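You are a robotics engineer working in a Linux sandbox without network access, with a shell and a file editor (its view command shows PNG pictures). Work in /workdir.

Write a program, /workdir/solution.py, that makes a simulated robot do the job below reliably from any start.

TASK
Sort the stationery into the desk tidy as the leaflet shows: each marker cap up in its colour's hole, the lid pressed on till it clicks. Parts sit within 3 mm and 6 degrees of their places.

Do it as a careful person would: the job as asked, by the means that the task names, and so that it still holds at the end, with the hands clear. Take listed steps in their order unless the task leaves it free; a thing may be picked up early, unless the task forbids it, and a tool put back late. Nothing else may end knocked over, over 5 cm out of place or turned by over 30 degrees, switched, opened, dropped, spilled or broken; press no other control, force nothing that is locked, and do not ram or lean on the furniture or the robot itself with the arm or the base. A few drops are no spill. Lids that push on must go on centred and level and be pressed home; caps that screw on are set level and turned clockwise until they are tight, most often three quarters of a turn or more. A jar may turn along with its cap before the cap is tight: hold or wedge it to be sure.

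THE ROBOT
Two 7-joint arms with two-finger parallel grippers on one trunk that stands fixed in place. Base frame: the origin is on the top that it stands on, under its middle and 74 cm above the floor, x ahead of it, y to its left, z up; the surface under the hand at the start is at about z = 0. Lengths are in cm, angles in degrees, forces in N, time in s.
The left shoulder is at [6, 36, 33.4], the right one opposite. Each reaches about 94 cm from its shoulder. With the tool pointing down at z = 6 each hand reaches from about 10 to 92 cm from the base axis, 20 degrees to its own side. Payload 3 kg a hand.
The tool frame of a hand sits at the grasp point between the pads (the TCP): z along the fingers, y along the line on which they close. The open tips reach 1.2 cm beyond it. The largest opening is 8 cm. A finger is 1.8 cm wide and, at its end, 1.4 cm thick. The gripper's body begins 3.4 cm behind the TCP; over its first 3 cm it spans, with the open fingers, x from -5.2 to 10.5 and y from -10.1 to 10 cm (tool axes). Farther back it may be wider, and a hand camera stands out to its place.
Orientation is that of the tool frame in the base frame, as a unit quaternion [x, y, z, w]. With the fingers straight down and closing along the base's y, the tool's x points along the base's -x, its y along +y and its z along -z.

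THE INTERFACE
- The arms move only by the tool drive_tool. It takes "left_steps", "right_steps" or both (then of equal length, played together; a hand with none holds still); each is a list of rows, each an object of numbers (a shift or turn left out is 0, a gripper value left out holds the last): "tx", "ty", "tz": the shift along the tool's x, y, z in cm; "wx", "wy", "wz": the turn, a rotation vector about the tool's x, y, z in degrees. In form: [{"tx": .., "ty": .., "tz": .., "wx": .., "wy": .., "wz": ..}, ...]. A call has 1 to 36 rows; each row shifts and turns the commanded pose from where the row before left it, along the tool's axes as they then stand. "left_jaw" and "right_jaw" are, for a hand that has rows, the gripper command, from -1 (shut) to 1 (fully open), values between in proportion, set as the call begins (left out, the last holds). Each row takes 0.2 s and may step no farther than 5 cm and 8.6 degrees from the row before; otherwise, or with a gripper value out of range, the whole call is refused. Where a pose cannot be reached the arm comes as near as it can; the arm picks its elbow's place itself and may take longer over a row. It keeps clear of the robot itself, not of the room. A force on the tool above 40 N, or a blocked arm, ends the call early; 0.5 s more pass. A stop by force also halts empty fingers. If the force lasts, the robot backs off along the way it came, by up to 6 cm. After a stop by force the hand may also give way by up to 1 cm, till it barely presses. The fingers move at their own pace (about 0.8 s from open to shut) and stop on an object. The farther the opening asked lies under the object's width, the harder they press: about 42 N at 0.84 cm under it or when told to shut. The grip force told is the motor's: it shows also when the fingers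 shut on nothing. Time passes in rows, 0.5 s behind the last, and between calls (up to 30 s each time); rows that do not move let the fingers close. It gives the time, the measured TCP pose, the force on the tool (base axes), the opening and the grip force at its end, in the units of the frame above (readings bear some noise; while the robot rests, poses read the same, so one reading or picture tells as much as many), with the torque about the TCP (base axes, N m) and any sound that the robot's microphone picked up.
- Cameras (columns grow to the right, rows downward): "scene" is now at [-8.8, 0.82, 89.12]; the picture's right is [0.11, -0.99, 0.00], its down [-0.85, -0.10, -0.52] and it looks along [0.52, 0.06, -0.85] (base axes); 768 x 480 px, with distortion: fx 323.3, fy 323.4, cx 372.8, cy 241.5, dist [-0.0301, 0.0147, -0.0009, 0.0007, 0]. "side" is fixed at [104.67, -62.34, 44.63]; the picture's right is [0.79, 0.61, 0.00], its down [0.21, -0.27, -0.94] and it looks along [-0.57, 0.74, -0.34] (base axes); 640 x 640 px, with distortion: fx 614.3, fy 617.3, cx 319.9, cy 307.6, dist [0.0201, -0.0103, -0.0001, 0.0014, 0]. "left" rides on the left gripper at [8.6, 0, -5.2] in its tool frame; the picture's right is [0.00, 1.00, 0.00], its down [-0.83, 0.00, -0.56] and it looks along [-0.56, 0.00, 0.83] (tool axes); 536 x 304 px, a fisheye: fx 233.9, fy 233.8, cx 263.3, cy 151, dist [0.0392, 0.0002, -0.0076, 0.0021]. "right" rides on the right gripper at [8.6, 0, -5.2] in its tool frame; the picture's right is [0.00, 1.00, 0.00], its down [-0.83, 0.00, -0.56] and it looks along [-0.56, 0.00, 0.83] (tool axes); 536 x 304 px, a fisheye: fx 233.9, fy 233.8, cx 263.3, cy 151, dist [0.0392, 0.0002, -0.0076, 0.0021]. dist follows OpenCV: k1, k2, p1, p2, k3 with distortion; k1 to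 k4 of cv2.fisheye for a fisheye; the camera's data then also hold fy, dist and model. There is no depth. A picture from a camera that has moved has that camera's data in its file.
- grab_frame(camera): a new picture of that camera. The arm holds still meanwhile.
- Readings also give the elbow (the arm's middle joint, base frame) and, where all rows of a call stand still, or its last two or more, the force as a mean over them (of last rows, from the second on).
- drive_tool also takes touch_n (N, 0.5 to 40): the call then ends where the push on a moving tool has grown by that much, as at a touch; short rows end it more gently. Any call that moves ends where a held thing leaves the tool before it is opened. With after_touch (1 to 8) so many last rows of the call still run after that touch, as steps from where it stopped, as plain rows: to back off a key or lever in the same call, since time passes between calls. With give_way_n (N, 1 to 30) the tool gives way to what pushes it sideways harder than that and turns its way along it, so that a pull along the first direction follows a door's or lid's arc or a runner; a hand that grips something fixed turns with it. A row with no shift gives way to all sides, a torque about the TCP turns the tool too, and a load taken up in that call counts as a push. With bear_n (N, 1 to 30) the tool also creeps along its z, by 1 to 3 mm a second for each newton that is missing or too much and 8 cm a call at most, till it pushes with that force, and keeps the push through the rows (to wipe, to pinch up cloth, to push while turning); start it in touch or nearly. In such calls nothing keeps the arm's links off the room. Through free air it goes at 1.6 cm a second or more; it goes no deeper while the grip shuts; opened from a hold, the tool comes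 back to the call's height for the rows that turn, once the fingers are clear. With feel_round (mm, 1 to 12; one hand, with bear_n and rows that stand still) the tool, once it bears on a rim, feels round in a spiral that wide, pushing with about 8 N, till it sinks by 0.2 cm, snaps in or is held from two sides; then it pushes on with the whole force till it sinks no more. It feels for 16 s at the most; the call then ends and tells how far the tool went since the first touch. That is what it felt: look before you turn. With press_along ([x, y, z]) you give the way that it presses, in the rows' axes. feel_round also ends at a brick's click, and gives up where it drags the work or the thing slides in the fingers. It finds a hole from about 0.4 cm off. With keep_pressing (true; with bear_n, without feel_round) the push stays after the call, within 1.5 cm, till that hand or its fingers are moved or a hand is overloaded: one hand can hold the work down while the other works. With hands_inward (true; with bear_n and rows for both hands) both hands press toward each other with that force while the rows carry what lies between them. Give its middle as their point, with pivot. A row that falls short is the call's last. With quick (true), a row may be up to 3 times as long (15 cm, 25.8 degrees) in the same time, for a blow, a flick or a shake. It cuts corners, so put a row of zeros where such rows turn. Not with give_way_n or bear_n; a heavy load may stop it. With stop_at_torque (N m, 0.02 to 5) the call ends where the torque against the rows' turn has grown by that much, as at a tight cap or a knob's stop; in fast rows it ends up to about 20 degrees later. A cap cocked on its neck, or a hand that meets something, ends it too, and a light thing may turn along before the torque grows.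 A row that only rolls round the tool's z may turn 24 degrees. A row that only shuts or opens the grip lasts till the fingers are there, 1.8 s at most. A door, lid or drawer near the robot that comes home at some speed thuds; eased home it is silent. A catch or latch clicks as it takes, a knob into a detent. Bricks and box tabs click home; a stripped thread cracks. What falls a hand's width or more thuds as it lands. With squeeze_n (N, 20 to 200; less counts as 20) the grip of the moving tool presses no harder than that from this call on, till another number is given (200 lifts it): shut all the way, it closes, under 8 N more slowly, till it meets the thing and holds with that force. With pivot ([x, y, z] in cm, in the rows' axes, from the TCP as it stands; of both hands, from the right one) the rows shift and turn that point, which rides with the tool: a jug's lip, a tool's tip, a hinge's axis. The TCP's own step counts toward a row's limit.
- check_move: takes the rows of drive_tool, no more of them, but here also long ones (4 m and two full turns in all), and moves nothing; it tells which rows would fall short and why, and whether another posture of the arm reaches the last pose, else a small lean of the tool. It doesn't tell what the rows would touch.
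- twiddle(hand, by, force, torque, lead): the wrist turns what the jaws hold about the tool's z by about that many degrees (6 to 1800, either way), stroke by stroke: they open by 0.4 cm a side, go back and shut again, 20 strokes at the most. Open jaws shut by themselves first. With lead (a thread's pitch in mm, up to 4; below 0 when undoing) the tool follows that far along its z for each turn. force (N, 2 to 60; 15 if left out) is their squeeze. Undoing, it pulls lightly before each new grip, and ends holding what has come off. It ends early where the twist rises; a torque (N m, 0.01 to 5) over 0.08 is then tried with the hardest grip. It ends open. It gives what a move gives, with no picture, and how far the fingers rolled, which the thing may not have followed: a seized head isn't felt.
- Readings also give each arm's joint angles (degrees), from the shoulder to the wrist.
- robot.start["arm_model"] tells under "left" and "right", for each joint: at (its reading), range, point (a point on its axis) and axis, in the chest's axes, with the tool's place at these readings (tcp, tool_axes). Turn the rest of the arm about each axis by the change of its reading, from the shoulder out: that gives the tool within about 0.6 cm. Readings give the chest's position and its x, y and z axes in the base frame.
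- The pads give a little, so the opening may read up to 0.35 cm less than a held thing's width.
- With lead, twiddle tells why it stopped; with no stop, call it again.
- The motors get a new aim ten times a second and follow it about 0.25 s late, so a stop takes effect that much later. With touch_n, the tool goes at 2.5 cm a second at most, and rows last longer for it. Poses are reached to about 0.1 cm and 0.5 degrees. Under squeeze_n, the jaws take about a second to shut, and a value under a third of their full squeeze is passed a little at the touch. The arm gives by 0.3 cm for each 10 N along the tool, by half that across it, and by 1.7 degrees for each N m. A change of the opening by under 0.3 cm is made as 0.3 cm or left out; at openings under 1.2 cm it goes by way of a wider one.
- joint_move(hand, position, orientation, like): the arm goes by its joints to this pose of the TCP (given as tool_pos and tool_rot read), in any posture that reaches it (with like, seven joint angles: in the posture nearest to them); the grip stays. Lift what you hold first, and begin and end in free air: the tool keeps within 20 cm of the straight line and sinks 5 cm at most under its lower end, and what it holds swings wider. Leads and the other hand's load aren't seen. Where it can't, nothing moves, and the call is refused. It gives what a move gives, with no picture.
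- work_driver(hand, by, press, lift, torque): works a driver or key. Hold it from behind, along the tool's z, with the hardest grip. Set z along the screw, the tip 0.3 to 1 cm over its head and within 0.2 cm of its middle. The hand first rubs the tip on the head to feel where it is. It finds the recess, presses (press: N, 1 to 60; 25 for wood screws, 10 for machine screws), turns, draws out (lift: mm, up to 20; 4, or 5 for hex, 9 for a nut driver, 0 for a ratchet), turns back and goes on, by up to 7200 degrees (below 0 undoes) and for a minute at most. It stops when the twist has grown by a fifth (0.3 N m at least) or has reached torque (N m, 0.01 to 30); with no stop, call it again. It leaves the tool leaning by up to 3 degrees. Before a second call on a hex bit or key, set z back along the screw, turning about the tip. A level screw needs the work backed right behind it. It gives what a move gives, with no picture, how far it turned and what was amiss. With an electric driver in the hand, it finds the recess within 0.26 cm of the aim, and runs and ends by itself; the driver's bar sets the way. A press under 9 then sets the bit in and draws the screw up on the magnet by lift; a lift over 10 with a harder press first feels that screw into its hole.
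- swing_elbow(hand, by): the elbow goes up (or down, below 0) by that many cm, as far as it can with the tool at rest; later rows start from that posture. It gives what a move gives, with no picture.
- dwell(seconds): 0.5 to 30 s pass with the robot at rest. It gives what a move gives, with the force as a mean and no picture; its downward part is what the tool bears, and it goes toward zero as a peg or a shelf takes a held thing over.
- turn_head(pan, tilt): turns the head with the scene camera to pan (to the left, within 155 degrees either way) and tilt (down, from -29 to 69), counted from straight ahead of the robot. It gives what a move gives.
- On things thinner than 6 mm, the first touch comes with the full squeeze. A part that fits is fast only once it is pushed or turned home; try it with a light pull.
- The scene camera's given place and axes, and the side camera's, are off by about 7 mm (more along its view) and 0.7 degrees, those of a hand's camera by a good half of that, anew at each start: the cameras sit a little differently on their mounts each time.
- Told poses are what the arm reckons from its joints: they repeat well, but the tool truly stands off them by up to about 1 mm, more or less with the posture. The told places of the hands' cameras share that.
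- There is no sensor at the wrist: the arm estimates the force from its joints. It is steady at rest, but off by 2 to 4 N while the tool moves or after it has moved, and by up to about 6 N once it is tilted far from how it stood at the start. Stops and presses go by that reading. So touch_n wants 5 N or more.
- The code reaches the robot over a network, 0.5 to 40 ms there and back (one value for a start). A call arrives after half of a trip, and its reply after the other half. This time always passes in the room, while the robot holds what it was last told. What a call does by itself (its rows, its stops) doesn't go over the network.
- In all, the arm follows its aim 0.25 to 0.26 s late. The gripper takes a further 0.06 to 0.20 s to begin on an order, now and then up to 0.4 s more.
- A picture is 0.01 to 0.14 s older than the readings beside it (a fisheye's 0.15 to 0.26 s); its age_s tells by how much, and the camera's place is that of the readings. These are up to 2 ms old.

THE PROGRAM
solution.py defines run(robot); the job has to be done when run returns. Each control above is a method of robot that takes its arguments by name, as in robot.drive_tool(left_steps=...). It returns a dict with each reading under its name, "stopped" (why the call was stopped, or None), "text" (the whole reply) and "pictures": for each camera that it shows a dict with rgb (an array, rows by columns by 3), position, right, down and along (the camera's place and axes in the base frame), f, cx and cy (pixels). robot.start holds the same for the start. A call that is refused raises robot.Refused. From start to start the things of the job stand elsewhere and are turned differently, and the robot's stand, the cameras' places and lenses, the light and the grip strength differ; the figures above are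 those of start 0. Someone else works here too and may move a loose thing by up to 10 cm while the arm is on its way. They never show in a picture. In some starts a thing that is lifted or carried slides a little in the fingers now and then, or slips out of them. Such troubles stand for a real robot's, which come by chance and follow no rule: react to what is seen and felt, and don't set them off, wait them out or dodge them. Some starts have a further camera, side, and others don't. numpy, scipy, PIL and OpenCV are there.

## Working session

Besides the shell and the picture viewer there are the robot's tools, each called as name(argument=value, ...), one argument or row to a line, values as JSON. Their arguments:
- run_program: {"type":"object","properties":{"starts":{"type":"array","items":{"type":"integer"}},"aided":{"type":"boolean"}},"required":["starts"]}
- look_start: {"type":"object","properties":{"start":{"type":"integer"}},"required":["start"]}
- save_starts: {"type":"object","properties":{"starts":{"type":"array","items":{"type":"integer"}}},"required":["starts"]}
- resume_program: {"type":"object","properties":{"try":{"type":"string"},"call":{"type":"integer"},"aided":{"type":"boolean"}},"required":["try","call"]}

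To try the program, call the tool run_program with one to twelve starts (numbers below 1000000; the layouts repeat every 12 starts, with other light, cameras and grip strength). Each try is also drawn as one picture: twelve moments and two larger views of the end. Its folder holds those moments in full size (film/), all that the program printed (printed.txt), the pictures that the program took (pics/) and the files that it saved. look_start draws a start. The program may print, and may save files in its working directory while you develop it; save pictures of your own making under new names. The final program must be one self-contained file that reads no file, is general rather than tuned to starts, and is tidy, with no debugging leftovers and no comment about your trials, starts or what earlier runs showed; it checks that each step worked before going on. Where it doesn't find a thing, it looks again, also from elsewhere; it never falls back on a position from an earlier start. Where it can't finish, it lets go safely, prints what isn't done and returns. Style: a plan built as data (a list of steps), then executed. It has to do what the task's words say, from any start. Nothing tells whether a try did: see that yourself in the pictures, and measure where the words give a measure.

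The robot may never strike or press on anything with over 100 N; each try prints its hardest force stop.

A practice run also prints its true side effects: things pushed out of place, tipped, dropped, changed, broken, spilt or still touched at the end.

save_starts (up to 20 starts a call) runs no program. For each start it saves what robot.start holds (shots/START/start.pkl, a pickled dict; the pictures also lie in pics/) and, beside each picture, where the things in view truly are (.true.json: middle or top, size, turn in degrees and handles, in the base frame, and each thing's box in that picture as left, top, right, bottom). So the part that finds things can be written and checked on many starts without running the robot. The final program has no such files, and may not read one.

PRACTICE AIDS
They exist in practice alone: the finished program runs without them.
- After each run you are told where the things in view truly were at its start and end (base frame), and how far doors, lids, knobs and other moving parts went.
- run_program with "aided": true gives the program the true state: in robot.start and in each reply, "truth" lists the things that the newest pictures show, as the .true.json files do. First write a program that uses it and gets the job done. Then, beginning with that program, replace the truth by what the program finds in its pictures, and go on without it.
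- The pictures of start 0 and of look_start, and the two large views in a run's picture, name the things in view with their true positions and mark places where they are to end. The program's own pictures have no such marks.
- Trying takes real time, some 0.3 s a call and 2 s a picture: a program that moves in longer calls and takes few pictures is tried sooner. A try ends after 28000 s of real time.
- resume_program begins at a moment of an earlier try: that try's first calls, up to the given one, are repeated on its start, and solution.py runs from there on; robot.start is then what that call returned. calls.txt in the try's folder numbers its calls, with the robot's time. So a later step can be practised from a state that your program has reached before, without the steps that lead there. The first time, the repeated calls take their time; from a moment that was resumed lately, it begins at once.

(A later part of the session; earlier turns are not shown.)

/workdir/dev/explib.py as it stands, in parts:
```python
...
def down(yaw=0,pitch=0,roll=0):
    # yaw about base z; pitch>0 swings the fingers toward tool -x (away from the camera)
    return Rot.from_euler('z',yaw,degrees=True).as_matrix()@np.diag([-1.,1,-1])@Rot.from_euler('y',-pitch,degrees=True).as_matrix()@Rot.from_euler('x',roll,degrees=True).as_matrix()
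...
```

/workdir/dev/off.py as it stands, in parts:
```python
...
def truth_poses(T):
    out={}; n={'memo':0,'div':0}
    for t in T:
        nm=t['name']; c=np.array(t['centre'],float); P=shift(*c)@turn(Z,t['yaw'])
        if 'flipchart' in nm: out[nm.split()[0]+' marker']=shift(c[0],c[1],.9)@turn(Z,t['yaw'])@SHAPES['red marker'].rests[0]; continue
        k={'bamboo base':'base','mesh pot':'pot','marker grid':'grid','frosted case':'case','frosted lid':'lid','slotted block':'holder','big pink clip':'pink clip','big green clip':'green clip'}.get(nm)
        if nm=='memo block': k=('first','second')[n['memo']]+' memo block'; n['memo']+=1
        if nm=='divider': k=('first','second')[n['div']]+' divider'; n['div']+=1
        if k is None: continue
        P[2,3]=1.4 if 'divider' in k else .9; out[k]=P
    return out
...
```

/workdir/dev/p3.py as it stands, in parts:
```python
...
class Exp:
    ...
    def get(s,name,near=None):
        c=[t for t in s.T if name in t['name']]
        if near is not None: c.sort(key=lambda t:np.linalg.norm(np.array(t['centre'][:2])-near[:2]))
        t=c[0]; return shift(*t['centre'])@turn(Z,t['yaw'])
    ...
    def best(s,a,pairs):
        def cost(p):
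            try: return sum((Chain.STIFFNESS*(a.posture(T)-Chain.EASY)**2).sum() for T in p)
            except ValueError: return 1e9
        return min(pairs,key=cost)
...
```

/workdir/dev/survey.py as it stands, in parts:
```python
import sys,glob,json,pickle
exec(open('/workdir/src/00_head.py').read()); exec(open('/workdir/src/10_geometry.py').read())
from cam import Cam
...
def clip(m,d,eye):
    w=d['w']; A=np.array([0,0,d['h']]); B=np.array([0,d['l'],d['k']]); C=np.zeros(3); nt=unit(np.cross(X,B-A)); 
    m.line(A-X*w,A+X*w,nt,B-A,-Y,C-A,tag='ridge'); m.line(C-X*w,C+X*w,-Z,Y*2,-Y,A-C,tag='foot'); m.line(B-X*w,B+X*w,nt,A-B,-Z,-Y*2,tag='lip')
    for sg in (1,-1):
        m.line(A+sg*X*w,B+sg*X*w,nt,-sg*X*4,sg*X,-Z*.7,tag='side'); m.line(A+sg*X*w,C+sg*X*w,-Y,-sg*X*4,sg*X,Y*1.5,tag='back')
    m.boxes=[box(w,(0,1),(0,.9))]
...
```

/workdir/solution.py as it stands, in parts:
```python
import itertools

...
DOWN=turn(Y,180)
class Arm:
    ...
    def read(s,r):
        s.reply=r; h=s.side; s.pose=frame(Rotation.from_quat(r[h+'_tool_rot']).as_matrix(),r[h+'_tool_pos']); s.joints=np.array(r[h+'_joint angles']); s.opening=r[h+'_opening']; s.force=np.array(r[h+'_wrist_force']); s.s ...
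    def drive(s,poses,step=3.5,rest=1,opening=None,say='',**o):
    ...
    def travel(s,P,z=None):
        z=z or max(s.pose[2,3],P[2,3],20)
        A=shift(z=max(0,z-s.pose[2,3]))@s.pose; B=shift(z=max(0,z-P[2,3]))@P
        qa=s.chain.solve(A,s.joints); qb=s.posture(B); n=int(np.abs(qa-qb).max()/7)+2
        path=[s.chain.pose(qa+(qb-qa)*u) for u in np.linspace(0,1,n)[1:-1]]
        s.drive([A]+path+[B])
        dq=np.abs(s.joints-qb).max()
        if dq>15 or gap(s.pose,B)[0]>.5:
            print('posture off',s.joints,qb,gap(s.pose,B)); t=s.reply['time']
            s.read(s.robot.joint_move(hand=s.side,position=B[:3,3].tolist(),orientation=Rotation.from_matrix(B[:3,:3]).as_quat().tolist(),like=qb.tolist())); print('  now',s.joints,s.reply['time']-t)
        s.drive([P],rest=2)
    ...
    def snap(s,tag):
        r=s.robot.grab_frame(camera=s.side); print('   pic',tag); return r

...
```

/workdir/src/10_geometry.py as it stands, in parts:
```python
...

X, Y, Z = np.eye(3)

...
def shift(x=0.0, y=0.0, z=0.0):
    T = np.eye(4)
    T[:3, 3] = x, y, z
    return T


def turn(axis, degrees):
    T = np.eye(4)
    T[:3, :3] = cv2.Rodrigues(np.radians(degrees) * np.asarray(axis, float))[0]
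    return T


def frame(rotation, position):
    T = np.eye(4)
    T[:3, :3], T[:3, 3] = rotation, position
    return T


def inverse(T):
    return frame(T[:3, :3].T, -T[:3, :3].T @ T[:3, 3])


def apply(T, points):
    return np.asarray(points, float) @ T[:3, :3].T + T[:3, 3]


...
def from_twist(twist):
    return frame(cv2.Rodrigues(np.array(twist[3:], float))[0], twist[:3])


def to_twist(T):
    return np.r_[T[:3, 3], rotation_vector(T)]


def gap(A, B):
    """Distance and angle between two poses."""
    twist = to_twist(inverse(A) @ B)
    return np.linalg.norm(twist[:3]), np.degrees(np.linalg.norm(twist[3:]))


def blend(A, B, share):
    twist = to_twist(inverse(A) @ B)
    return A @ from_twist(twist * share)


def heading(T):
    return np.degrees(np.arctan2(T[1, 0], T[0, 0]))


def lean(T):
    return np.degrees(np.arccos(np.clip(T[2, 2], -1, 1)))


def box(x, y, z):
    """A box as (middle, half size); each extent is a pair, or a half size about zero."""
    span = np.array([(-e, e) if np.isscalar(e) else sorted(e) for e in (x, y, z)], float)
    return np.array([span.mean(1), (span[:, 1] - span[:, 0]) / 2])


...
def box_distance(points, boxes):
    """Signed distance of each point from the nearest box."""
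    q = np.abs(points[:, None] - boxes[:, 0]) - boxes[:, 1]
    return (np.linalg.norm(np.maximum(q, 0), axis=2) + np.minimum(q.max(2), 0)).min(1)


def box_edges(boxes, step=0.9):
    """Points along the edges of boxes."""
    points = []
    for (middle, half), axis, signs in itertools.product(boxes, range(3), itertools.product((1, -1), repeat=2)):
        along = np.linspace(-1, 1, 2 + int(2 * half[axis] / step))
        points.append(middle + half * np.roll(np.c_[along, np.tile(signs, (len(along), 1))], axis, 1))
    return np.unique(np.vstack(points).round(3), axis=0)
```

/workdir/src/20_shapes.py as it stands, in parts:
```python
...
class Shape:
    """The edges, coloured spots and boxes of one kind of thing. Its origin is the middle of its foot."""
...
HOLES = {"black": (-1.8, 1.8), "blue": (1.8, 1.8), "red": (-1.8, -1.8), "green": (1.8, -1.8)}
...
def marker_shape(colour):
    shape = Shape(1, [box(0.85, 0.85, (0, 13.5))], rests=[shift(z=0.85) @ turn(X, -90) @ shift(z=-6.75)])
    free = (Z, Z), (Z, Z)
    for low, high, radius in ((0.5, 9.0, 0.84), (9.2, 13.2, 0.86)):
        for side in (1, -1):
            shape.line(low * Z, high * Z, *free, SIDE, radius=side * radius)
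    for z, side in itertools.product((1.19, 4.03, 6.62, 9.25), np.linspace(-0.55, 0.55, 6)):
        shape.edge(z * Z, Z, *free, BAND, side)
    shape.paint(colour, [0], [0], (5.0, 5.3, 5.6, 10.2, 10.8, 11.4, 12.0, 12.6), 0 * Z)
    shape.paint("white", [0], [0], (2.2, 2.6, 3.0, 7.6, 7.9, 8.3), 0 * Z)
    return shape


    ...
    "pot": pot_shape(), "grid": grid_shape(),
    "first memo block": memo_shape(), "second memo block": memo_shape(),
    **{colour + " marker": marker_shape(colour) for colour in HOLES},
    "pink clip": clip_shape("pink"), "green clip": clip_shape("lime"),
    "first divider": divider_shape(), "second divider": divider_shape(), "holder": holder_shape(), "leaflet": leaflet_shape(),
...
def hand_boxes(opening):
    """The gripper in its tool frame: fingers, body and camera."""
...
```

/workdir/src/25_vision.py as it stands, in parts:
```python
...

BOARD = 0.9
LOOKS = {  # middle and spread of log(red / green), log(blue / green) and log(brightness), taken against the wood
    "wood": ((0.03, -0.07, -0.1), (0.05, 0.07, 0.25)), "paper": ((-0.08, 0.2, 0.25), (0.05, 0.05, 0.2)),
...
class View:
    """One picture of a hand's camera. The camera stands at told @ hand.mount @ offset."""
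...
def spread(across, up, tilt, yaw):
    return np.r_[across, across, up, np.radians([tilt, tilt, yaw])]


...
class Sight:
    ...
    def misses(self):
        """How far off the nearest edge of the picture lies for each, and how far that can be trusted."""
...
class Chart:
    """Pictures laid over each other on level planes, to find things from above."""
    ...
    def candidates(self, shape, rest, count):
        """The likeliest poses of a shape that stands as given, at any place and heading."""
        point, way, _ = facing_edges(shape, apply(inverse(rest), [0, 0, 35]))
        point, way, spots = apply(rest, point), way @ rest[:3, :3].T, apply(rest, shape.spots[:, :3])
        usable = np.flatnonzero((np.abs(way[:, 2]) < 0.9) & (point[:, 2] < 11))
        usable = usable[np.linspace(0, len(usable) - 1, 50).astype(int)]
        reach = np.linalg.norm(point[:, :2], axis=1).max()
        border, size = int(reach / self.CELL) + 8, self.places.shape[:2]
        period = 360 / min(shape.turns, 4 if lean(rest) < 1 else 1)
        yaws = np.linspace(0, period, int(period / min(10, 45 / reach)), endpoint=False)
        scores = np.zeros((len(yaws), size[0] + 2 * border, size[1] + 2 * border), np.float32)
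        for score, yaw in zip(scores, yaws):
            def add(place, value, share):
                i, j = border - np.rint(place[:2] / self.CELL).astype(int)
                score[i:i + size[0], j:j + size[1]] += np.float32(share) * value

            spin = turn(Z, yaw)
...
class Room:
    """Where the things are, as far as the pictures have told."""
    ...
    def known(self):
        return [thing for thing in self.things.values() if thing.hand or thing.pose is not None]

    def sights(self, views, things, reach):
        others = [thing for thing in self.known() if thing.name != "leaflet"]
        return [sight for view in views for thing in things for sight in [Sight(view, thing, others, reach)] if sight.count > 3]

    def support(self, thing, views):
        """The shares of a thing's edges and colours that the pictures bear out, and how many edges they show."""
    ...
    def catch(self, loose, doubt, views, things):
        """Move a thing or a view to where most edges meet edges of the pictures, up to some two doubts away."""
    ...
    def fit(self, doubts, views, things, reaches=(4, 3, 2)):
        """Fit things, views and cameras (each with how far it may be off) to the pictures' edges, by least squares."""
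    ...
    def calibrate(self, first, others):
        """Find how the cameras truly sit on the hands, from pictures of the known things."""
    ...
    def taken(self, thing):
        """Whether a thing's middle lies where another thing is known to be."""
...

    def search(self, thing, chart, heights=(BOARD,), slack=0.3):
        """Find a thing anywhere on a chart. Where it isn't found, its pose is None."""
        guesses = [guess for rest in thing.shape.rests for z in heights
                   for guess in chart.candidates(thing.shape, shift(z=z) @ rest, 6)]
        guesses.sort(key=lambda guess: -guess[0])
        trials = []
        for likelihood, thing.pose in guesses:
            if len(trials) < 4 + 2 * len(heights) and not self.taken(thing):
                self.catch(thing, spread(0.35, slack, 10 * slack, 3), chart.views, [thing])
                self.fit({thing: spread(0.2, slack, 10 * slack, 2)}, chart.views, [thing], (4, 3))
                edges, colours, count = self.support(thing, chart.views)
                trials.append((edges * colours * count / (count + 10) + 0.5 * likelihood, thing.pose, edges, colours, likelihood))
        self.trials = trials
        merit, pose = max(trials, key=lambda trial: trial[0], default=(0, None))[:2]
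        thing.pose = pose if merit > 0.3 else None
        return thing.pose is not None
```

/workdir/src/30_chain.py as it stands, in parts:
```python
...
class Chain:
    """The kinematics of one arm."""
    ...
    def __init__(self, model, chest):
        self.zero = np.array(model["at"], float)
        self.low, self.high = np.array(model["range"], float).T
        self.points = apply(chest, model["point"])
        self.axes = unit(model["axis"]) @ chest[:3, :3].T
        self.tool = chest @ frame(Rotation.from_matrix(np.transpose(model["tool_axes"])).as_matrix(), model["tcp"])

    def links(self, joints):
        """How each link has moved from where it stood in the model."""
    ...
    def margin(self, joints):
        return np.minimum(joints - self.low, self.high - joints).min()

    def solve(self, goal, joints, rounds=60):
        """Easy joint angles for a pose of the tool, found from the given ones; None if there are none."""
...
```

```bash
cd /workdir && cat > src/00_head.py <<'EOF'
"""Sort the stationery into the desk tidy, in the order of the leaflet.

The hands' cameras find each thing by fitting a model of its edges and colours. Every step of PLAN is looked at,
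picked up, lined up over its place, set down and looked at again; what isn't right is done over.
"""
import itertools
from dataclasses import dataclass

import cv2
import numpy as np
from scipy.spatial.transform import Rotation

EOF
cat >> src/30_chain.py <<'EOF'

    def effort(self, joints):
        return (self.STIFFNESS * (joints - self.EASY) ** 2).sum() / 1000 + max(0, 15 - self.margin(joints)) / 2

    def posture(self, goal):
        """The easiest joint angles for a pose of the tool; None if it is out of reach."""
        key = goal.round(1).tobytes()
        if key not in self.postures:
            found = [self.solve(goal, np.array([0, 15, 0, 105, roll, 70, spin], float))
                     for roll, spin in ((0, -45), (0, 60), (0, -150), (80, 0), (-80, -45))]
            self.postures[key] = min((joints for joints in found if joints is not None), key=self.effort, default=None)
        return self.postures[key]

    def limbs(self, joints):
        """Points along the middle of the forearm and the wrist."""
        links = self.links(joints)
        elbow, wrist, flange = (apply(links[k], self.points[k]) for k in (3, 5, 6))
        return np.vstack([np.linspace(elbow, wrist, 6), np.linspace(wrist, flange, 3)])
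EOF
python3 - <<'EOF'
p='/workdir/src/30_chain.py'; s=open(p).read()
s=s.replace('''model["tcp"])
''','''model["tcp"])
        self.postures = {}
''')
open(p,'w').write(s)
p='/workdir/src/20_shapes.py'; s=open(p).read()
s=s.replace('''    shape = Shape(1, [box(0.85, 0.85, (0, 13.5))], rests=''','''    boxes = [box(x, y, (0, 13.5)) for x, y in ((0.85, 0.35), (0.62, 0.62), (0.35, 0.85))]
    shape = Shape(16, boxes, rests=''')
open(p,'w').write(s)
p='/workdir/src/25_vision.py'; s=open(p).read()
s=s.replace("period = 360 / min(shape.turns, 4 if lean(rest) < 1 else 1)","period = 360 / (shape.turns if lean(rest) < 1 else 1)")
a=s.index('    def search(')
s=s[:a]+'''    def refine(self, thing, views, doubt):
        """Fit a thing from near where it is taken to be, and tell how well the pictures then bear it out."""
        self.catch(thing, doubt, views, [thing])
        self.fit({thing: doubt}, views, [thing])
        edges, colours, count = self.support(thing, views)
        return edges * min(1.0, colours / 0.7) * count / (count + 5)

    def search(self, thing, chart, heights=(BOARD,), level=False):
        """Find a thing on a chart, first where it is taken to be. Where it isn't found, its pose is None."""
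        guesses = sorted((guess for rest in thing.shape.rests for z in heights
                          for guess in chart.candidates(thing.shape, shift(z=z) @ rest, 6)), key=lambda guess: -guess[0])
        if thing.pose is not None:
            guesses.insert(0, (guesses[0][0] + 0.15, thing.pose))
        trials = []
        for likelihood, thing.pose in guesses:
            if len(trials) < 3 + len(heights) and not self.taken(thing):
                doubt = spread(0.35, 0.005, 0.05, 3) if level else spread(0.35, 0.25, 4, 3)
                merit = self.refine(thing, chart.views, doubt)
                trials.append((merit + 0.5 * likelihood, merit, thing.pose))
        self.trials = trials
        _, merit, pose = max(trials, key=lambda trial: trial[0], default=(0, 0, None))
        thing.pose = pose if merit > SURE else None
        return merit > SURE

    def rest(self, thing, views):
        """Where a thing lies all but as it would at rest on the board, take it to lie just so."""
        for rest in thing.shape.rests:
            stand = thing.pose @ inverse(rest)
            if lean(stand) < 3 and abs(stand[2, 3] - BOARD) < 0.3:
                thing.pose = shift(*stand[:2, 3], BOARD) @ turn(Z, heading(stand)) @ rest
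                self.fit({thing: spread(0.2, 0.01, 0.1, 2)}, views, [thing], (3, 2))

    def clearance(self, tool, opening, load=None, grip=None, skip=()):
        """The least distance from the gripper, with a load if given, to the things of the room."""
        bodies = [(tool, *hand_body(round(opening, 1)))]
        if load:
            bodies.append((tool @ grip, load.shape.boxes, load.shape.hull))
        least = 5.0
        for pose, boxes, hull in bodies:
            points = apply(pose, hull)
            least = min(least, WALL - points[:, 1].max())
            for thing in self.known():
                if not thing.hand and thing is not load and thing not in skip:
                    inside = apply(inverse(thing.pose), points)
                    near = (np.abs(inside - thing.shape.middle) < thing.shape.half + least + 1).all(1)
                    if near.any():
                        least = min(least, box_distance(inside[near], thing.shape.boxes).min(),
                                    box_distance(apply(inverse(pose) @ thing.pose, thing.shape.hull), boxes).min())
        return least

    def elbow_room(self, points):
        """The least distance from the forearm and the wrist to the board and the things."""
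        gaps = [box_distance(apply(inverse(thing.pose), points), thing.shape.boxes).min() for thing in self.known() if not thing.hand]
        return min(gaps + [points[:, 2].min() - BOARD, WALL - points[:, 1].max()]) - 6.5
'''
s=s.replace("BOARD = 0.9\n","BOARD, WALL = 0.9, 70.0\nSURE = 0.5\n")
open(p,'w').write(s)
p='/workdir/src/20_shapes.py'; s=open(p).read()
s+='''

@functools.cache
def hand_body(opening):
    return hand_boxes(opening), box_edges(hand_boxes(opening))
'''
open(p,'w').write(s)
p='/workdir/src/00_head.py'; s=open(p).read()
s=s.replace("import itertools","import functools\nimport itertools")
open(p,'w').write(s)
EOF
cat > src/35_hand.py <<'EOF'
class Trouble(Exception):
    """Something went otherwise than meant; the step looks again and starts over."""


class Hand:
    """One arm with its gripper and its camera."""

    SQUEEZE, TOUCH = 25, 6

    def __init__(self, robot, side):
        self.robot, self.side, self.sign = robot, side, 1 if side == "left" else -1
        chest = frame(np.transpose(robot.start["chest axes"]), robot.start["chest position"])
        self.chain = Chain(robot.start["arm_model"][side], chest)
        self.mount, self.load = np.eye(4), None
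        self.read(robot.start)
        self.lens = inverse(self.pose) @ View(robot.start["pictures"][side], self).told

    def read(self, reply):
        self.pose = frame(Rotation.from_quat(reply[self.side + "_tool_rot"]).as_matrix(), reply[self.side + "_tool_pos"])
        self.joints = np.array(reply[self.side + "_joint angles"], float)
        self.opening, self.text, self.stopped = reply[self.side + "_opening"], reply["text"], reply["stopped"]

    def nudge(self, twist):
        self.mount = self.mount @ from_twist(twist)

    def picture(self):
        return View(self.robot.grab_frame(camera=self.side)["pictures"][self.side], self)

    def drive(self, poses, step=3.0, rest=1, opening=None, **options):
        """Go through poses in straight pieces. True if it ended at a touch that was asked for."""
        rows, at = [], self.pose
        for pose in poses:
            distance, angle = gap(at, pose)
            count = int(max(1, np.ceil(distance / step), np.ceil(angle / 8)))
            for ahead in [blend(at, pose, (k + 1) / count) for k in range(count)]:
                twist, at = to_twist(inverse(at) @ ahead), ahead
                rows.append(dict(zip(("tx", "ty", "tz", "wx", "wy", "wz"), [*twist[:3].tolist(), *np.degrees(twist[3:]).tolist()])))
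        rows += [{"tx": 0.0}] * rest
        if opening is not None:
            options[self.side + "_jaw"] = float(np.clip(opening / 4 - 1, -1, 1))
        for first in range(0, len(rows), 36):
            self.read(self.robot.drive_tool(**{self.side + "_steps": rows[first:first + 36]}, **options))
            if self.stopped and "as much as was asked" in self.stopped:
                return True
            if self.stopped:
                raise Trouble(self.stopped)
        return False

    def settle(self, pose):
        for _ in range(5):
            distance, angle = gap(self.pose, pose)
            if distance < 0.04 and angle < 0.3:
                return
            self.drive([pose if angle > 0.3 else frame(self.pose[:3, :3], pose[:3, 3])], step=1.5, rest=2)
        if distance > 0.3 or angle > 1.5:
            raise Trouble("the arm doesn't get to its pose")

    def feel(self, pose, step=0.25):
        """Go slowly toward a pose; True if something was touched on the way."""
        return self.drive([pose], step, rest=2, touch_n=self.TOUCH)

    def jaws(self, opening):
        self.drive([], rest=8 if opening == 0 else 6, opening=opening, squeeze_n=self.SQUEEZE)

    def repose(self, pose, joints):
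        """Take another posture, high in free air."""
        orientation = Rotation.from_matrix(pose[:3, :3]).as_quat().tolist()
        self.read(self.robot.joint_move(hand=self.side, position=pose[:3, 3].tolist(), orientation=orientation, like=joints.tolist()))
        if self.stopped:
            raise Trouble(self.stopped)

    def aim(self, point, yaw, pitch, distance):
        """The pose of the tool that has a point in the middle of the picture."""
        camera = turn(Z, yaw) @ DOWN @ turn(Y, pitch) @ self.lens
        return shift(*(np.asarray(point) - distance * camera[:3, 2] - camera[:3, 3])) @ camera @ inverse(self.lens)
EOF
cat > src/40_plan.py <<'EOF'
# ---------------------------------------------------------------- the plan


@dataclass(frozen=True, eq=False)
class Grasp:
    pose: np.ndarray     # of the tool, in the thing's frame
    width: float         # of the thing between the pads
    wide: float          # the opening on the way in
    loose: float         # the opening that lets go
    cost: float = 0.0


@dataclass(frozen=True, eq=False)
class Step:
    thing: str
    parent: str          # what it goes into
    place: np.ndarray    # its pose in the parent's frame
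    grasps: list
    depth: float         # how far it sinks into the parent
    fall: float = 0.0    # from how high it may be let go where the hand can't follow it down
    press: bool = False  # whether it is pressed till it clicks


def from_above(places, yaws, *widths, cost=0.0):
    """Grasps with the tool pointing down; at a yaw of 0 it closes along the thing's y."""
    return [Grasp(shift(*place) @ turn(Z, yaw) @ DOWN, *widths, cost + (place is not places[0])) for place in places for yaw in yaws]


POT = from_above([(0, 0, 8.0)], (0, 90, 180, 270), 7.6, 8, 8)
GRID = from_above([(0, 0, 3.95)], (0, 90, 180, 270), 0.93, 3, 2.5)
MARKER = [Grasp(turn(Z, spin) @ frame(np.transpose([Z, X, Y]), (0, -0.4, 11.35)), 1.65, 3.2, 2.3) for spin in np.arange(0, 360, 22.5)]
CASE = [grasp for y in (4.475, -4.475) for grasp in from_above([(0, y, 3.5)], (0, 180), 0.28, 2.4, 1.4)]
DIVIDER = from_above([(0, 0, 3.5)], (90, 270), 0.2, 1.9, 1.3)
MEMO = (from_above([(0, 0, 2.05), (0, 1.8, 2.05), (0, -1.8, 2.05)], (90, 270), 5.05, 6.4, 6)
        + from_above([(0, 0, 2.05)], (0, 180), 7.55, 8, 8, cost=3))
CLIP = from_above([(0, -2.5, 1.5)], (90, 270), 4.05, 5.4, 5) + from_above([(0, 0, 1.2)], (0, 180), 7.0, 8, 8, cost=3)
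LID = from_above([(0, 0, 2.55)], (0, 180), 1.36, 3.2, 3)

PLAN = [
    Step("pot", "base", shift(-11.8, 0, 1.0), POT, depth=0.8),
    Step("grid", "pot", shift(z=6.8), GRID, depth=2.2),
    *(Step(colour + " marker", "grid", shift(*HOLES[colour], -6.4), MARKER, depth=9.0) for colour in ("green", "blue", "red", "black")),
    Step("case", "base", shift(5.2, 0, 1.0), CASE, depth=0.8),
    Step("first divider", "case", shift(-3.76, 0, 0.4), DIVIDER, depth=4.2, fall=2.8),
    Step("second divider", "case", shift(3.76, 0, 0.4), DIVIDER, depth=4.2, fall=2.8),
    Step("first memo block", "case", shift(z=0.4), MEMO, depth=4.2, fall=4.0),
    Step("second memo block", "case", shift(z=2.1), MEMO, depth=2.5, fall=4.0),
    Step("pink clip", "case", shift(-6.9, 0, 0.4), CLIP, depth=4.2, fall=4.8),
    Step("green clip", "case", shift(6.9, 0, 0.4), CLIP, depth=4.2, fall=4.8),
    Step("lid", "case", shift(z=3.8), LID, depth=0.8, press=True),
]

# Where each hand's camera looks at first: x, y from the middle of that hand's half, yaw, pitch, distance.
SURVEY = [(57, 15, 0, 34, 33), (57, 0, 0, 34, 33), (57, -14, 0, 34, 33), (52, -10, 60, 10, 25),
          (51, -6, -85, 28, 24), (36, -12, -170, 10, 30), (44, 6, -170, 20, 28)]
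HALVES = {"left": 33.0, "right": -7.0}
BENCH = (20, -45), (82, 68)
LANDMARKS = ("base", "case", "lid", "grid", "red marker", "green marker", "blue marker")
EOF
sed -i 's/^X, Y, Z = np.eye(3)$/X, Y, Z = np.eye(3)/' src/10_geometry.py
python3 - <<'EOF'
p='/workdir/src/10_geometry.py'; s=open(p).read()
s=s.replace('''def frame(rotation''','''DOWN = turn(Y, 180)


def frame(rotation''')
open(p,'w').write(s)
EOF
cat > src/50_job.py <<'EOF'
# ---------------------------------------------------------------- carrying it out

CLOSE = spread(0.1, 0.08, 0.15, 0.15)
IN_HAND = np.r_[0.25, 0.03, 0.25, np.radians([0.7, 3, 0.7])]
BACK = shift(z=-7)


class Job:
    def __init__(self, robot):
        self.robot, self.room = robot, Room()
        self.hands = [Hand(robot, side) for side in HALVES]
        self.busy, self.done = None, []

    # ------------------------------------------------------------ moving

    def use(self, hand):
        """Make room for a hand: the other one goes aside."""
        for other in self.hands:
            if other is not hand and self.busy in (other, None):
                self.travel(other, shift(57, 3 + 48 * other.sign, 32) @ DOWN)
        self.busy = hand

    def route(self, hand, goal):
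        """The lowest way to a pose that is clear: straight up, over by the joints, straight down."""
        final = hand.chain.posture(goal)
        if final is None:
            raise Trouble("a pose is out of reach")
        load = (hand.load, hand.load.grip) if hand.load else ()
        hull = np.vstack([hand_body(8)[1], *([apply(hand.load.grip, hand.load.shape.hull)] if load else [])])
        ways = []
        for height in np.arange(max(hand.pose[2, 3], goal[2, 3]), 48, 2.5):
            ends = [shift(z=height - pose[2, 3]) @ pose for pose in (hand.pose, goal)]
            first, last = hand.chain.solve(ends[0], hand.joints, 8), hand.chain.solve(ends[1], final)
            if first is None:
                first = hand.chain.solve(ends[0], hand.joints)
            if first is None or last is None:
                continue
            postures = np.linspace(first, last, 2 + int(np.abs(last - first).max() / 4))
            poses = [ends[0], *(hand.chain.pose(joints) for joints in postures[1:-1]), ends[1]]
            room = min(min(self.room.clearance(pose, hand.opening, *load), self.room.elbow_room(hand.chain.limbs(joints)) + 1,
                           apply(pose, hull)[:, 2].min() - 4.5) for pose, joints in zip(poses, postures))
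            ways.append((room, poses, last))
            if room > 2:
                break
        if not ways:
            raise Trouble("there is no way to a pose")
        return max(ways, key=lambda way: way[0])[1:]

    def travel(self, hand, goal):
        poses, joints = self.route(hand, goal)
        hand.drive(poses[:1], 2.5, rest=0)
        hand.drive(poses[1:-1:2] + poses[-1:], 3.0 if hand.load else 4.0)
        if np.abs(hand.joints - joints).max() > 30 or gap(hand.pose, poses[-1])[0] > 1:
            high = shift(z=max(0, (34 if hand.load else 26) - poses[-1][2, 3])) @ poses[-1]
            hand.drive([shift(z=high[2, 3] - hand.pose[2, 3]) @ hand.pose])
            hand.repose(high, joints)
        hand.drive([goal], 2.0, rest=2)

    # ------------------------------------------------------------ looking

    def anchors(self):
        return [thing for thing in self.room.known() if thing.name == "base" or thing.parent]

    def look(self, hand):
        """A picture, with the camera's place trued on the tidy."""
        view = hand.picture()
        self.room.catch(view, CLOSE, [view], self.anchors())
        self.room.fit({view: CLOSE}, [view], self.anchors())
        return view

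    def look_from(self, hand, pose):
        self.use(hand)
        self.travel(hand, pose)
        return hand.picture()

    def sweep(self):
        """Pictures of the whole bench: those from straight above, and the others."""
        above, others = [], []
        for hand in self.hands:
            for x, y, yaw, pitch, distance in SURVEY:
                point = (x, HALVES[hand.side] + hand.sign * y, 0)
                (others if yaw else above).append(self.look_from(hand, hand.aim(point, hand.sign * yaw, pitch, distance)))
        return above, others

    def survey(self):
        room = self.room
        above, others = self.sweep()
        chart = Chart(above, *BENCH)
        for name in LANDMARKS:
            room.search(room[name], chart, level=True)
        room.calibrate(above, others)
        chart = Chart(above + others, *BENCH)
        for thing in room.things.values():
            if room.search(thing, chart):
                room.rest(thing, chart.views)

    def nearest(self, point):
        return min(self.hands, key=lambda hand: abs(HALVES[hand.side] - point[1]))

    def circle(self, point, distance=24):
        """Pictures of a place from above, from three sides."""
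        hand = self.nearest(point)
        poses = [hand.aim(point, hand.sign * yaw, 22, distance) for yaw in (0, -80, -160)]
        return [self.look_from(hand, pose) for pose in poses if hand.chain.posture(pose) is not None]

    def find(self, thing, near=None):
        """Look for a thing: round a place if there is one, else or then all over the bench."""
        heights = (0, BOARD, 2.2)
        found = near is not None and self.relocate(thing, Chart(self.circle([*near[:2], 2]), near[:2] - 18, near[:2] + 18), heights)
        if not found and not self.relocate(thing, Chart(sum(self.sweep(), []), *BENCH), heights):
            raise Trouble(f"the {thing.name} isn't to be seen")

    def relocate(self, thing, chart, heights=(BOARD,)):
        """Search a chart for a thing; what stands in it goes along."""
        before, riders = thing.pose, self.riders(thing)
        poses = [rider.pose for rider in riders]
        for rider in riders:
            rider.pose = None
        found = self.room.search(thing, chart, heights)
        if found:
            self.room.rest(thing, chart.views)
        elif riders:
            thing.pose = before
        for rider, pose in zip(riders, poses):
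            rider.pose = thing.pose @ inverse(before) @ pose
        return found

    def riders(self, thing):
        return [rider for child in self.room.known() if child.parent is thing for rider in [child, *self.riders(child)]]

    # ------------------------------------------------------------ choosing

    def seats(self, step):
        """The poses in which a thing is in its place."""
        turns = self.room[step.thing].shape.turns
        place = self.room[step.parent].pose @ step.place
        if step.thing == "grid":
            place = min((place @ turn(Z, yaw) for yaw in (0, 90, 180, 270)), key=lambda pose: gap(pose, self.room["base"].pose)[1])
        return [place @ turn(Z, 360 / turns * k) for k in range(turns)]

    def error(self, step):
        """How far a thing is from its place, and by what angle."""
        thing = self.room[step.thing]
        seat = min(self.seats(step), key=lambda seat: gap(seat, thing.pose)[1])
        angle = lean(inverse(seat) @ thing.pose) if thing.shape.turns > 4 else gap(seat, thing.pose)[1]
        return np.linalg.norm(thing.middle - apply(seat, thing.shape.middle)), angle

    def headroom(self, step, tool, grasp):
        """How far above a pose the hand has to stay to be clear, shut and opened, and how clear it is on its way down."""
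        height, least, skip = step.depth + 1, 5.0, [self.room[step.thing]]
        for lower in np.linspace(height, 0, 1 + int(height / (0.1 if step.fall else 1.0))):
            room = min(self.room.clearance(shift(z=lower) @ tool, opening, skip=skip) for opening in (grasp.width, grasp.loose))
            if room < 0.13:
                break
            height, least = lower, min(least, room)
        return height, least

    def effort(self, hand, tool):
        joints = hand.chain.posture(tool)
        if joints is None or hand.chain.margin(joints) < 4:
            return np.inf
        room = self.room.elbow_room(hand.chain.limbs(joints))
        return hand.chain.effort(joints) + 2 * max(0, 2 - room) + 20 * (room < 0)

    def ways_in(self, step, hand, grasp, grip):
        """What each way of setting a held thing in its place costs, and the seat that it ends in."""
        ways = []
        for count, seat in enumerate(self.seats(step)):
            tool = seat @ inverse(grip)
            cost = self.effort(hand, tool)
            if cost < np.inf:
                height, room = self.headroom(step, tool, grasp)
                if height <= step.fall:
                    ways.append((cost + height + (0 if height else 2 * max(0, 1 - room)), count))
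        return ways

    def choose(self, step, shunned):
        """The hand and the grasp that suit a step best."""
        thing, choices = self.room[step.thing], []
        for grasp in step.grasps:
            tool = thing.pose @ grasp.pose
            if tool[2, 2] > 0.3 or apply(tool, hand_body(grasp.wide)[1])[:, 2].min() < apply(thing.pose, thing.shape.hull)[:, 2].min() - 0.15:
                continue
            room = min(self.room.clearance(tool @ shift(z=-back), grasp.wide, skip=[thing]) for back in (0, 2, 4.5, 7))
            for hand in self.hands:
                cost = grasp.cost + self.effort(hand, tool) + 5 * max(0, 0.8 - room) + 30 * (room < 0.05) + 4 * shunned.count((hand, grasp))
                if cost < min((choice[0] for choice in choices), default=np.inf):
                    choices += [(cost + more, hand, grasp) for more, _ in self.ways_in(step, hand, grasp, inverse(grasp.pose))]
        if not choices:
            raise Trouble(f"there is no way to take the {thing.name} to its place")
        return min(choices, key=lambda choice: choice[0])[1:]

    # ------------------------------------------------------------ handling

    def approach(self, step, shunned):
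        """Bring a hand to where it sees the thing between its fingers, ready to take it."""
        thing = self.room[step.thing]
        for _ in range(4):
            if thing.pose is None:
                self.find(thing)
            hand, grasp = self.choose(step, shunned)
            self.use(hand)
            hand.drive([], opening=grasp.wide)
            self.travel(hand, thing.pose @ grasp.pose @ BACK)
            view, middle, before = self.look(hand), thing.middle, thing.pose
            if not self.relocate(thing, Chart([view], middle[:2] - 13, middle[:2] + 13)):
                self.find(thing, middle)
                continue
            thing.pose = min((thing.pose @ turn(Z, 360 / thing.shape.turns * k) for k in range(thing.shape.turns)),
                             key=lambda pose: gap(pose, before)[1])
            distance, angle = gap(before, thing.pose)
            if distance < 0.8 and angle < 6:
                return hand, grasp, view.drift @ thing.pose @ grasp.pose
        raise Trouble(f"the {thing.name} isn't where it was seen")

    def pick(self, thing, hand, grasp, tool):
        hand.drive([tool @ shift(z=-2.5)], 2.0)
        hand.settle(tool @ shift(z=-2.5))
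        grounded = apply(inverse(thing.pose) @ tool, [0, 0, 1.2])
        grounded = apply(tool, [0, 0, 1.2])[2] < apply(thing.pose, thing.shape.hull)[:, 2].min() + 0.15
        if hand.feel(tool @ shift(z=0.3 * grounded), 0.3):
            short = apply(inverse(hand.pose), tool[:3, 3])[2]
            hand.drive([hand.pose @ shift(z=-0.1)])
            if short > 0.4:
                raise Trouble(f"the fingers met something on their way to the {thing.name}")
        hand.jaws(0)
        if abs(hand.opening - grasp.width) > max(0.12, min(0.4, grasp.width / 3)):
            raise Trouble(f"the fingers didn't shut on the {thing.name}")
        thing.grip = shift(z=apply(inverse(hand.pose), tool[:3, 3])[2]) @ inverse(grasp.pose)
        thing.hand, thing.parent, hand.load = hand, None, thing
        hand.drive([shift(z=1.2) @ hand.pose], 0.4, rest=0)
        hand.drive([shift(z=5) @ hand.pose], 1.5)

    def line_up(self, step, hand, grasp, count, height):
        """See how the thing sits in the hand and where its place is; gives the tool's pose there and the camera's drift."""
        thing, parent = hand.load, self.room[step.parent]
        view = self.look(hand)
        self.room.fit({parent: spread(0.07, 0.02, 0.1, 0.7)}, [view], [parent], (3, 2))
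        self.room.refine(thing, [view], IN_HAND)
        return self.seats(step)[count] @ inverse(thing.grip), view.drift

    def put(self, step, hand, grasp):
        thing = hand.load
        ways = self.ways_in(step, hand, grasp, thing.grip)
        if not ways:
            raise Trouble(f"the {thing.name} can't be set in as it is held")
        count = min(ways)[1]
        tool = self.seats(step)[count] @ inverse(thing.grip)
        hover = max(step.depth, step.fall) + 1
        self.travel(hand, shift(z=hover + 4) @ tool)
        for attempt in range(4):
            for _ in range(3):
                tool, drift = self.line_up(step, hand, grasp, count, hover)
                distance, angle = gap(hand.pose, drift @ shift(z=hover) @ tool)
                hand.settle(drift @ shift(z=hover) @ tool)
                if distance < 0.3 and angle < 1.5:
                    break
            height = min(self.headroom(step, tool, grasp)[0], step.fall)
            if self.lower(step, hand, drift @ tool, height):
                break
            hand.drive([shift(z=hover) @ drift @ tool], 1.5, rest=2)
        else:
            raise Trouble(f"the {thing.name} doesn't go in")
        if step.press:
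            self.press(hand)
        self.release(hand, grasp)
        thing.pose = self.seats(step)[count]

    def lower(self, step, hand, tool, height):
        """Lower a thing into its place, or to a height above it; False if it is held up."""
        if height:
            touched = hand.feel(shift(z=height) @ tool, 0.3)
        else:
            touched = step.depth > 2 and hand.feel(shift(z=1) @ tool, 0.4)
            touched = touched or hand.feel(shift(z=-0.25) @ tool, 0.2)
        return not touched or hand.pose[2, 3] - tool[2, 3] < height + 0.3

    def press(self, hand):
        for force in (20, 30):
            hand.drive([], rest=12, bear_n=force)
            if "snap" in hand.text or "click" in hand.text:
                return
        raise Trouble("the lid doesn't click")

    def release(self, hand, grasp):
        thing = hand.load
        hand.jaws(grasp.loose)
        thing.pose, thing.hand, hand.load = hand.pose @ thing.grip, None, None
        hand.drive([hand.pose @ shift(z=-2.5)], 0.8, rest=0)
        hand.drive([hand.pose @ shift(z=-4.5)], 2.0, rest=2)

    def inspect(self, step, views):
        """Whether the pictures show a thing in its place."""
        thing = self.room[step.thing]
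        merit = self.room.refine(thing, views, spread(0.2, 0.2, 1.5, 2))
        distance, angle = self.error(step)
        return merit > SURE and distance < 0.27 and angle < 4.5

    def tidy_up(self, trouble):
        """After a trouble: let go safely and take the hand out of the way."""
        hand = self.busy
        thing = hand.load
        if thing:
            thing.pose, thing.hand, hand.load = hand.pose @ thing.grip, None, None
        hand.jaws(min(8, hand.opening + 1.2))
        hand.drive([shift(z=7) @ hand.pose], 1.5)
        if thing:
            middle, thing.pose = thing.middle, None
            self.find(thing, middle)

    def do(self, step):
        thing, shunned = self.room[step.thing], []
        for attempt in range(3):
            try:
                hand, grasp, tool = self.approach(step, shunned)
                self.pick(thing, hand, grasp, tool)
                self.put(step, hand, grasp)
                good = self.inspect(step, [self.look(hand)])
                thing.parent = self.room[step.parent]
                if not good:
                    print(f"{step.thing}: not in its place")
                return True
            except Trouble as trouble:
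                print(f"{step.thing}: {trouble}")
                self.tidy_up(trouble)
        return False

    def run(self):
        self.survey()
        for step in PLAN:
            if not self.do(step):
                break
            self.done.append(step)
        self.use(None)
        left = [step.thing for step in PLAN if step not in self.done]
        print("Not done: " + ", ".join(left) if left else "Everything is in its place.")


def run(robot):
    Job(robot).run()
EOF
cat > dev/wrap.py <<'EOF'


# ======================================================================== practice log
import time as _time, pickle as _pickle, traceback as _tb
np.set_printoptions(precision=2, suppress=True, linewidth=220)
_log = open('log.txt', 'w'); _S = dict(truth={}, t=0, calls=0, pic=0, all={})
def L(*a): print('%4d %6.1f' % (_S['calls'], _S['t']), *a, file=_log, flush=True)
def _fmt(T): return 'None' if T is None else '%s y%.1f l%.1f' % (T[:3, 3].round(2), heading(T), lean(T))
_NAMES = {'bamboo base':'base','mesh pot':'pot','marker grid':'grid','frosted case':'case','frosted lid':'lid','slotted block':'holder','big pink clip':'pink clip','big green clip':'green clip','memo block':'block','divider':'divider'}
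def _truth(thing):
    c = [t for t in _S['truth'] if (_NAMES.get(t['name'], t['name'].replace(' flipchart', '')) in (thing.name, thing.name.split()[-1]))]
    if not c or (thing.pose is None and not thing.hand): return ''
    P = thing.hand.pose @ thing.grip if thing.hand else thing.pose
    m = apply(P, thing.shape.middle - ([0, 0, .3] if 'clip' in thing.name else 0))
    t = min(c, key=lambda t: np.linalg.norm(m - t['centre'])); per = 360 / thing.shape.turns if 'marker' not in thing.name else 360
    return 'TRUE d%s dy%.1f tilt%s' % ((m - t['centre']).round(2), (heading(P) - t['yaw'] + per / 2) % per - per / 2, t['tilt'])
class _Robot:
    def __init__(s, r): s.r = r; s.start = r.start; s.Refused = r.Refused
    def __getattr__(s, n):
        def f(**k):
            r = getattr(s.r, n)(**k); _S['calls'] += 1; _S['t'] = r.get('time', _S['t'])
            if n == 'grab_frame' and 'truth' in r: _S['truth'] = r['truth']
            if n == 'joint_move': L('   joint_move', k['hand'], np.array(k['like']))
            heard = [l for l in r['text'].split('\n') if l.startswith('heard')]
            if r.get('stopped') or heard:
                h = 'left' if 'left_steps' in k or k.get('hand') == 'left' else 'right'
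                L('   stop', (r.get('stopped') or '')[:60], heard, r.get(h + '_tool_pos'), r.get(h + '_wrist_force'))
            return r
        return f
def _wrap(cls, name, after=None, before=None):
    f = getattr(cls, name)
    def g(s, *a, **k):
        if before: before(s, *a, **k)
        r = f(s, *a, **k)
        if after: after(s, r, *a, **k)
        return r
    setattr(cls, name, g)
def _overlay(room, v, name, things=None):
    im = cv2.resize(np.clip(v.image * 1.15, 0, 255).astype(np.uint8)[..., ::-1], None, fx=1.5, fy=1.5, interpolation=cv2.INTER_CUBIC)
    for s in room.sights([v], things or room.known(), 3):
        for p, m, t in zip(s.pixel, *s.misses()):
            q = np.rint((p + .5) * 1.5 - .5).astype(int); im[q[1]:q[1] + 2, q[0]:q[0] + 2] = (0, 255, 0) if t > .3 and abs(m) < 1.2 else (0, 255, 255) if t > .3 else (0, 0, 255)
    cv2.imwrite('o%03d_%s.jpg' % (_S['calls'], name.replace(' ', '')), im)
def _pic(s, r): _S['view'] = r; r.call = _S['calls']
_wrap(Hand, 'picture', _pic)
_wrap(Hand, 'jaws', lambda s, r, o: L('   jaws', o, s.opening, s.pose[:3, 3]))
_wrap(Hand, 'feel', lambda s, r, p, *a: L('   feel', r, 'short', s.pose[:3, 3] - p[:3, 3]))
_wrap(Room, 'search', lambda s, r, t, *a, **k: L('  search', t.name, r, _fmt(t.pose), [(round(float(x[0]), 2), round(float(x[1]), 2)) for x in s.trials], _truth(t)))
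_wrap(Job, 'look', lambda s, r, h: L('  look', h.side, 'offset', to_twist(r.offset) * [1, 1, 1, 57, 57, 57], 'base', np.round(s.room.support(s.room['base'], [r]), 2)))
_wrap(Job, 'survey', lambda s, r: [L('mount', h.side, to_twist(h.mount) * [1, 1, 1, 57, 57, 57]) for h in s.hands])
_wrap(Job, 'choose', lambda s, r, st, *a: L(' choose', st.thing, r[0].side, st.grasps.index(r[1]), r[0].chain.posture(s.room[st.thing].pose @ r[1].pose).round()))
_wrap(Job, 'route', lambda s, r, h, g: L('   route', h.side, g[:3, 3], 'via z %.1f' % r[0][-1][2, 3], r[1].round()))
_wrap(Job, 'approach', lambda s, r, st, *a: (L(' approach', _fmt(s.room[st.thing].pose), _truth(s.room[st.thing])), _overlay(s.room, _S['view'], 'pre' + st.thing)))
def _lu(s, r, st, hand, grasp, *a):
    t = hand.load; p = s.room[st.parent]
    L('  line_up grip', to_twist(t.grip @ grasp.pose) * [1, 1, 1, 57, 57, 57], np.round(s.room.support(t, [_S['view']]), 2), _truth(t), '| parent', np.round(s.room.support(p, [_S['view']]), 2), _truth(p)); _overlay(s.room, _S['view'], 'hover' + st.thing)
_wrap(Job, 'line_up', _lu)
_wrap(Job, 'lower', lambda s, r, st, h, tool, height: L('  lower', r, 'height %.2f' % height, h.pose[:3, 3] - tool[:3, 3]))
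def _ins(s, r, st, views):
    t = s.room[st.thing]; L(' inspect', st.thing, r, np.round(s.error(st), 2), to_twist(inverse(min(s.seats(st), key=lambda p: gap(p, t.pose)[1])) @ t.pose) * [1, 1, 1, 57, 57, 57], np.round(s.room.support(t, views), 2), _truth(t)); _overlay(s.room, views[-1], 'done' + st.thing)
_wrap(Job, 'inspect', _ins)
_wrap(Job, 'do', before=lambda s, st: L('=====', st.thing))
_print = print
def print(*a, **k):
    _print(*a, **k)
    if 'file' not in k: L('PRINT', *a)
def run(robot):
    t0 = _time.process_time()
    try: Job(_Robot(robot)).run()
    except Exception: L(_tb.format_exc()); _print(_tb.format_exc()[-700:])
    L('cpu', _time.process_time() - t0)
EOF
cat > dev/build.py <<'EOF'
import glob,sys
parts=[open(f).read().strip('\n') for f in sorted(glob.glob('/workdir/src/*.py'))]
s=parts[0]+'\n\n'+'\n\n\n'.join(parts[1:])+'\n'
if 'dev' in sys.argv: s+=open('/workdir/dev/wrap.py').read()
for a in sys.argv[1:]:
    if a.endswith('.py'): s+=open(a).read()
compile(s,'solution.py','exec'); open('/workdir/solution.py','w').write(s); print(len(s.split('\n')),'lines')
EOF
python3 dev/build.py dev && python3 -c "
import os; os.chdir('/tmp'); exec(open('/workdir/solution.py').read())"
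```

```text
1343 lines
```

run_program(
  starts=[132,135],
  aided=true,
)

```text
start 132: the program ran to its end; ended at 61 s after 43 calls; force stops 0; side effects: none; picture: runs/010_start132/film.png
truly, at the start (base frame, cm): bamboo base middle [41.5, 11.8, 1.8], turned 90.0 degrees; mesh pot middle [32.1, -22.6, 5.4], turned 175.0 degrees; marker grid middle [49.5, -13.7, 3.1], turned 170.0 degrees; red flipchart marker middle [57.8, -6.9, 1.7], turned 96.0 degrees; black flipchart marker middle [57.7, -0.7, 1.7], turned -94.0 degrees; green flipchart marker middle [57.6, 5.1, 1.7], turned 83.0 degrees; blue flipchart marker middle [57.6, 10.8, 1.7], turned 94.0 degrees; frosted case middle [41.0, 36.8, 3.2], turned -178.0 degrees; divider middle [43.0, -26.7, 3.4], turned 90.0 degrees; memo block middle [58.5, 18.8, 1.8], turned 81.0 degrees; divider middle [43.0, -22.7, 3.4], turned 90.0 degrees; memo block middle [59.5, 28.3, 1.8], turned 104.0 degrees; big pink clip middle [60.0, -16.2, 1.4], turned 160.0 degrees; big green clip middle [59.5, 39.8, 1.4], turned 25.0 degrees; frosted lid middle [41.0, 50.0, 2.3], turned 180.0 degrees; stationery board middle [47.5, 12.8, 0.5], turned 90.0 degrees
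truly, at the end (base frame, cm): bamboo base middle [41.5, 11.8, 1.8], turned 90.0 degrees; mesh pot middle [32.1, -22.6, 5.4], turned 175.0 degrees; marker grid middle [49.5, -13.7, 3.1], turned 170.0 degrees; red flipchart marker middle [57.8, -6.9, 1.7], turned 96.0 degrees; black flipchart marker middle [57.7, -0.7, 1.7], turned -94.0 degrees; green flipchart marker middle [57.6, 5.1, 1.7], turned 83.0 degrees; blue flipchart marker middle [57.6, 10.8, 1.7], turned 94.0 degrees; frosted case middle [41.0, 36.8, 3.2], turned -178.0 degrees; divider middle [43.0, -26.7, 3.4], turned 90.0 degrees; memo block middle [58.5, 18.8, 1.8], turned 81.0 degrees; divider middle [43.0, -22.7, 3.4], turned 90.0 degrees; memo block middle [59.5, 28.3, 1.8], turned 104.0 degrees; big pink clip middle [60.0, -16.2, 1.4], turned 160.0 degrees; big green clip middle [59.5, 39.8, 1.4], turned 25.0 degrees; frosted lid middle [41.0, 50.0, 2.3], turned 180.0 degrees; stationery board middle [47.5, 12.8, 0.5], turned 90.0 degrees
      ~~~~~~~~~~^^
  File "solution.py", line 1013, in sweep
    (others if yaw else above).append(self.look_from(hand, hand.aim(point, hand.sign * yaw, pitch, distance)))
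                                      ~~~~~~~~~~~~~~^^^^^^^^^^^^^^^^^^^^^^^^^^^^^^^^^^^^^^^^^^^^^^^^^^^^^^^^^
  File "solution.py", line 1004, in look_from
    self.travel(hand, pose)
    ~~~~~~~~~~~^^^^^^^^^^^^
  File "solution.py", line 981, in travel
    poses, joints = self.route(hand, goal)
                    ~~~~~~~~~~^^^^^^^^^^^^
  File "solution.py", line 1305, in g
    r = f(s, *a, **k)
  File "solution.py", line 958, in route
    raise Trouble("a pose is out of reach")
<run_path>.Trouble: a pose is out of reach

start 135: the program ran to its end; ended at 63 s after 43 calls; force stops 0; side effects: none; picture: runs/010_start135/film.png
truly, at the start (base frame, cm): bamboo base middle [46.5, 11.8, 1.8], turned 90.0 degrees; mesh pot middle [34.9, -19.2, 5.4], turned 107.0 degrees; marker grid middle [54.5, -13.7, 3.1], turned 170.0 degrees; red flipchart marker middle [62.8, -6.9, 1.7], turned 96.0 degrees; black flipchart marker middle [62.7, -0.7, 1.7], turned -94.0 degrees; green flipchart marker middle [62.6, 5.1, 1.7], turned 83.0 degrees; blue flipchart marker middle [62.6, 10.8, 1.7], turned 94.0 degrees; frosted case middle [46.0, 36.8, 3.2], turned -178.0 degrees; divider middle [48.0, -26.7, 3.4], turned 90.0 degrees; memo block middle [63.5, 18.8, 1.8], turned 81.0 degrees; divider middle [48.0, -22.7, 3.4], turned 90.0 degrees; memo block middle [64.5, 28.3, 1.8], turned 104.0 degrees; big pink clip middle [65.0, -16.2, 1.4], turned 160.0 degrees; big green clip middle [64.5, 39.8, 1.4], turned 25.0 degrees; frosted lid middle [46.0, 50.0, 2.3], turned 180.0 degrees; stationery board middle [52.5, 12.8, 0.5], turned 90.0 degrees
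truly, at the end (base frame, cm): bamboo base middle [46.5, 11.8, 1.8], turned 90.0 degrees; mesh pot middle [34.9, -19.2, 5.4], turned 107.0 degrees; marker grid middle [54.5, -13.7, 3.1], turned 170.0 degrees; red flipchart marker middle [62.8, -6.9, 1.7], turned 96.0 degrees; black flipchart marker middle [62.7, -0.7, 1.7], turned -94.0 degrees; green flipchart marker middle [62.6, 5.1, 1.7], turned 83.0 degrees; blue flipchart marker middle [62.6, 10.8, 1.7], turned 94.0 degrees; frosted case middle [46.0, 36.8, 3.2], turned -178.0 degrees; divider middle [48.0, -26.7, 3.4], turned 90.0 degrees; memo block middle [63.5, 18.8, 1.8], turned 81.0 degrees; divider middle [48.0, -22.7, 3.4], turned 90.0 degrees; memo block middle [64.5, 28.3, 1.8], turned 104.0 degrees; big pink clip middle [65.0, -16.2, 1.4], turned 160.0 degrees; big green clip middle [64.5, 39.8, 1.4], turned 25.0 degrees; frosted lid middle [46.0, 50.0, 2.3], turned 180.0 degrees; slotted block middle [48.0, -24.7, 1.7], turned 90.0 degrees
      ~~~~~~~~~~^^
  File "solution.py", line 1013, in sweep
    (others if yaw else above).append(self.look_from(hand, hand.aim(point, hand.sign * yaw, pitch, distance)))
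                                      ~~~~~~~~~~~~~~^^^^^^^^^^^^^^^^^^^^^^^^^^^^^^^^^^^^^^^^^^^^^^^^^^^^^^^^^
  File "solution.py", line 1004, in look_from
    self.travel(hand, pose)
    ~~~~~~~~~~~^^^^^^^^^^^^
  File "solution.py", line 981, in travel
    poses, joints = self.route(hand, goal)
                    ~~~~~~~~~~^^^^^^^^^^^^
  File "solution.py", line 1305, in g
    r = f(s, *a, **k)
  File "solution.py", line 958, in route
    raise Trouble("a pose is out of reach")
<run_path>.Trouble: a pose is out of reach
```

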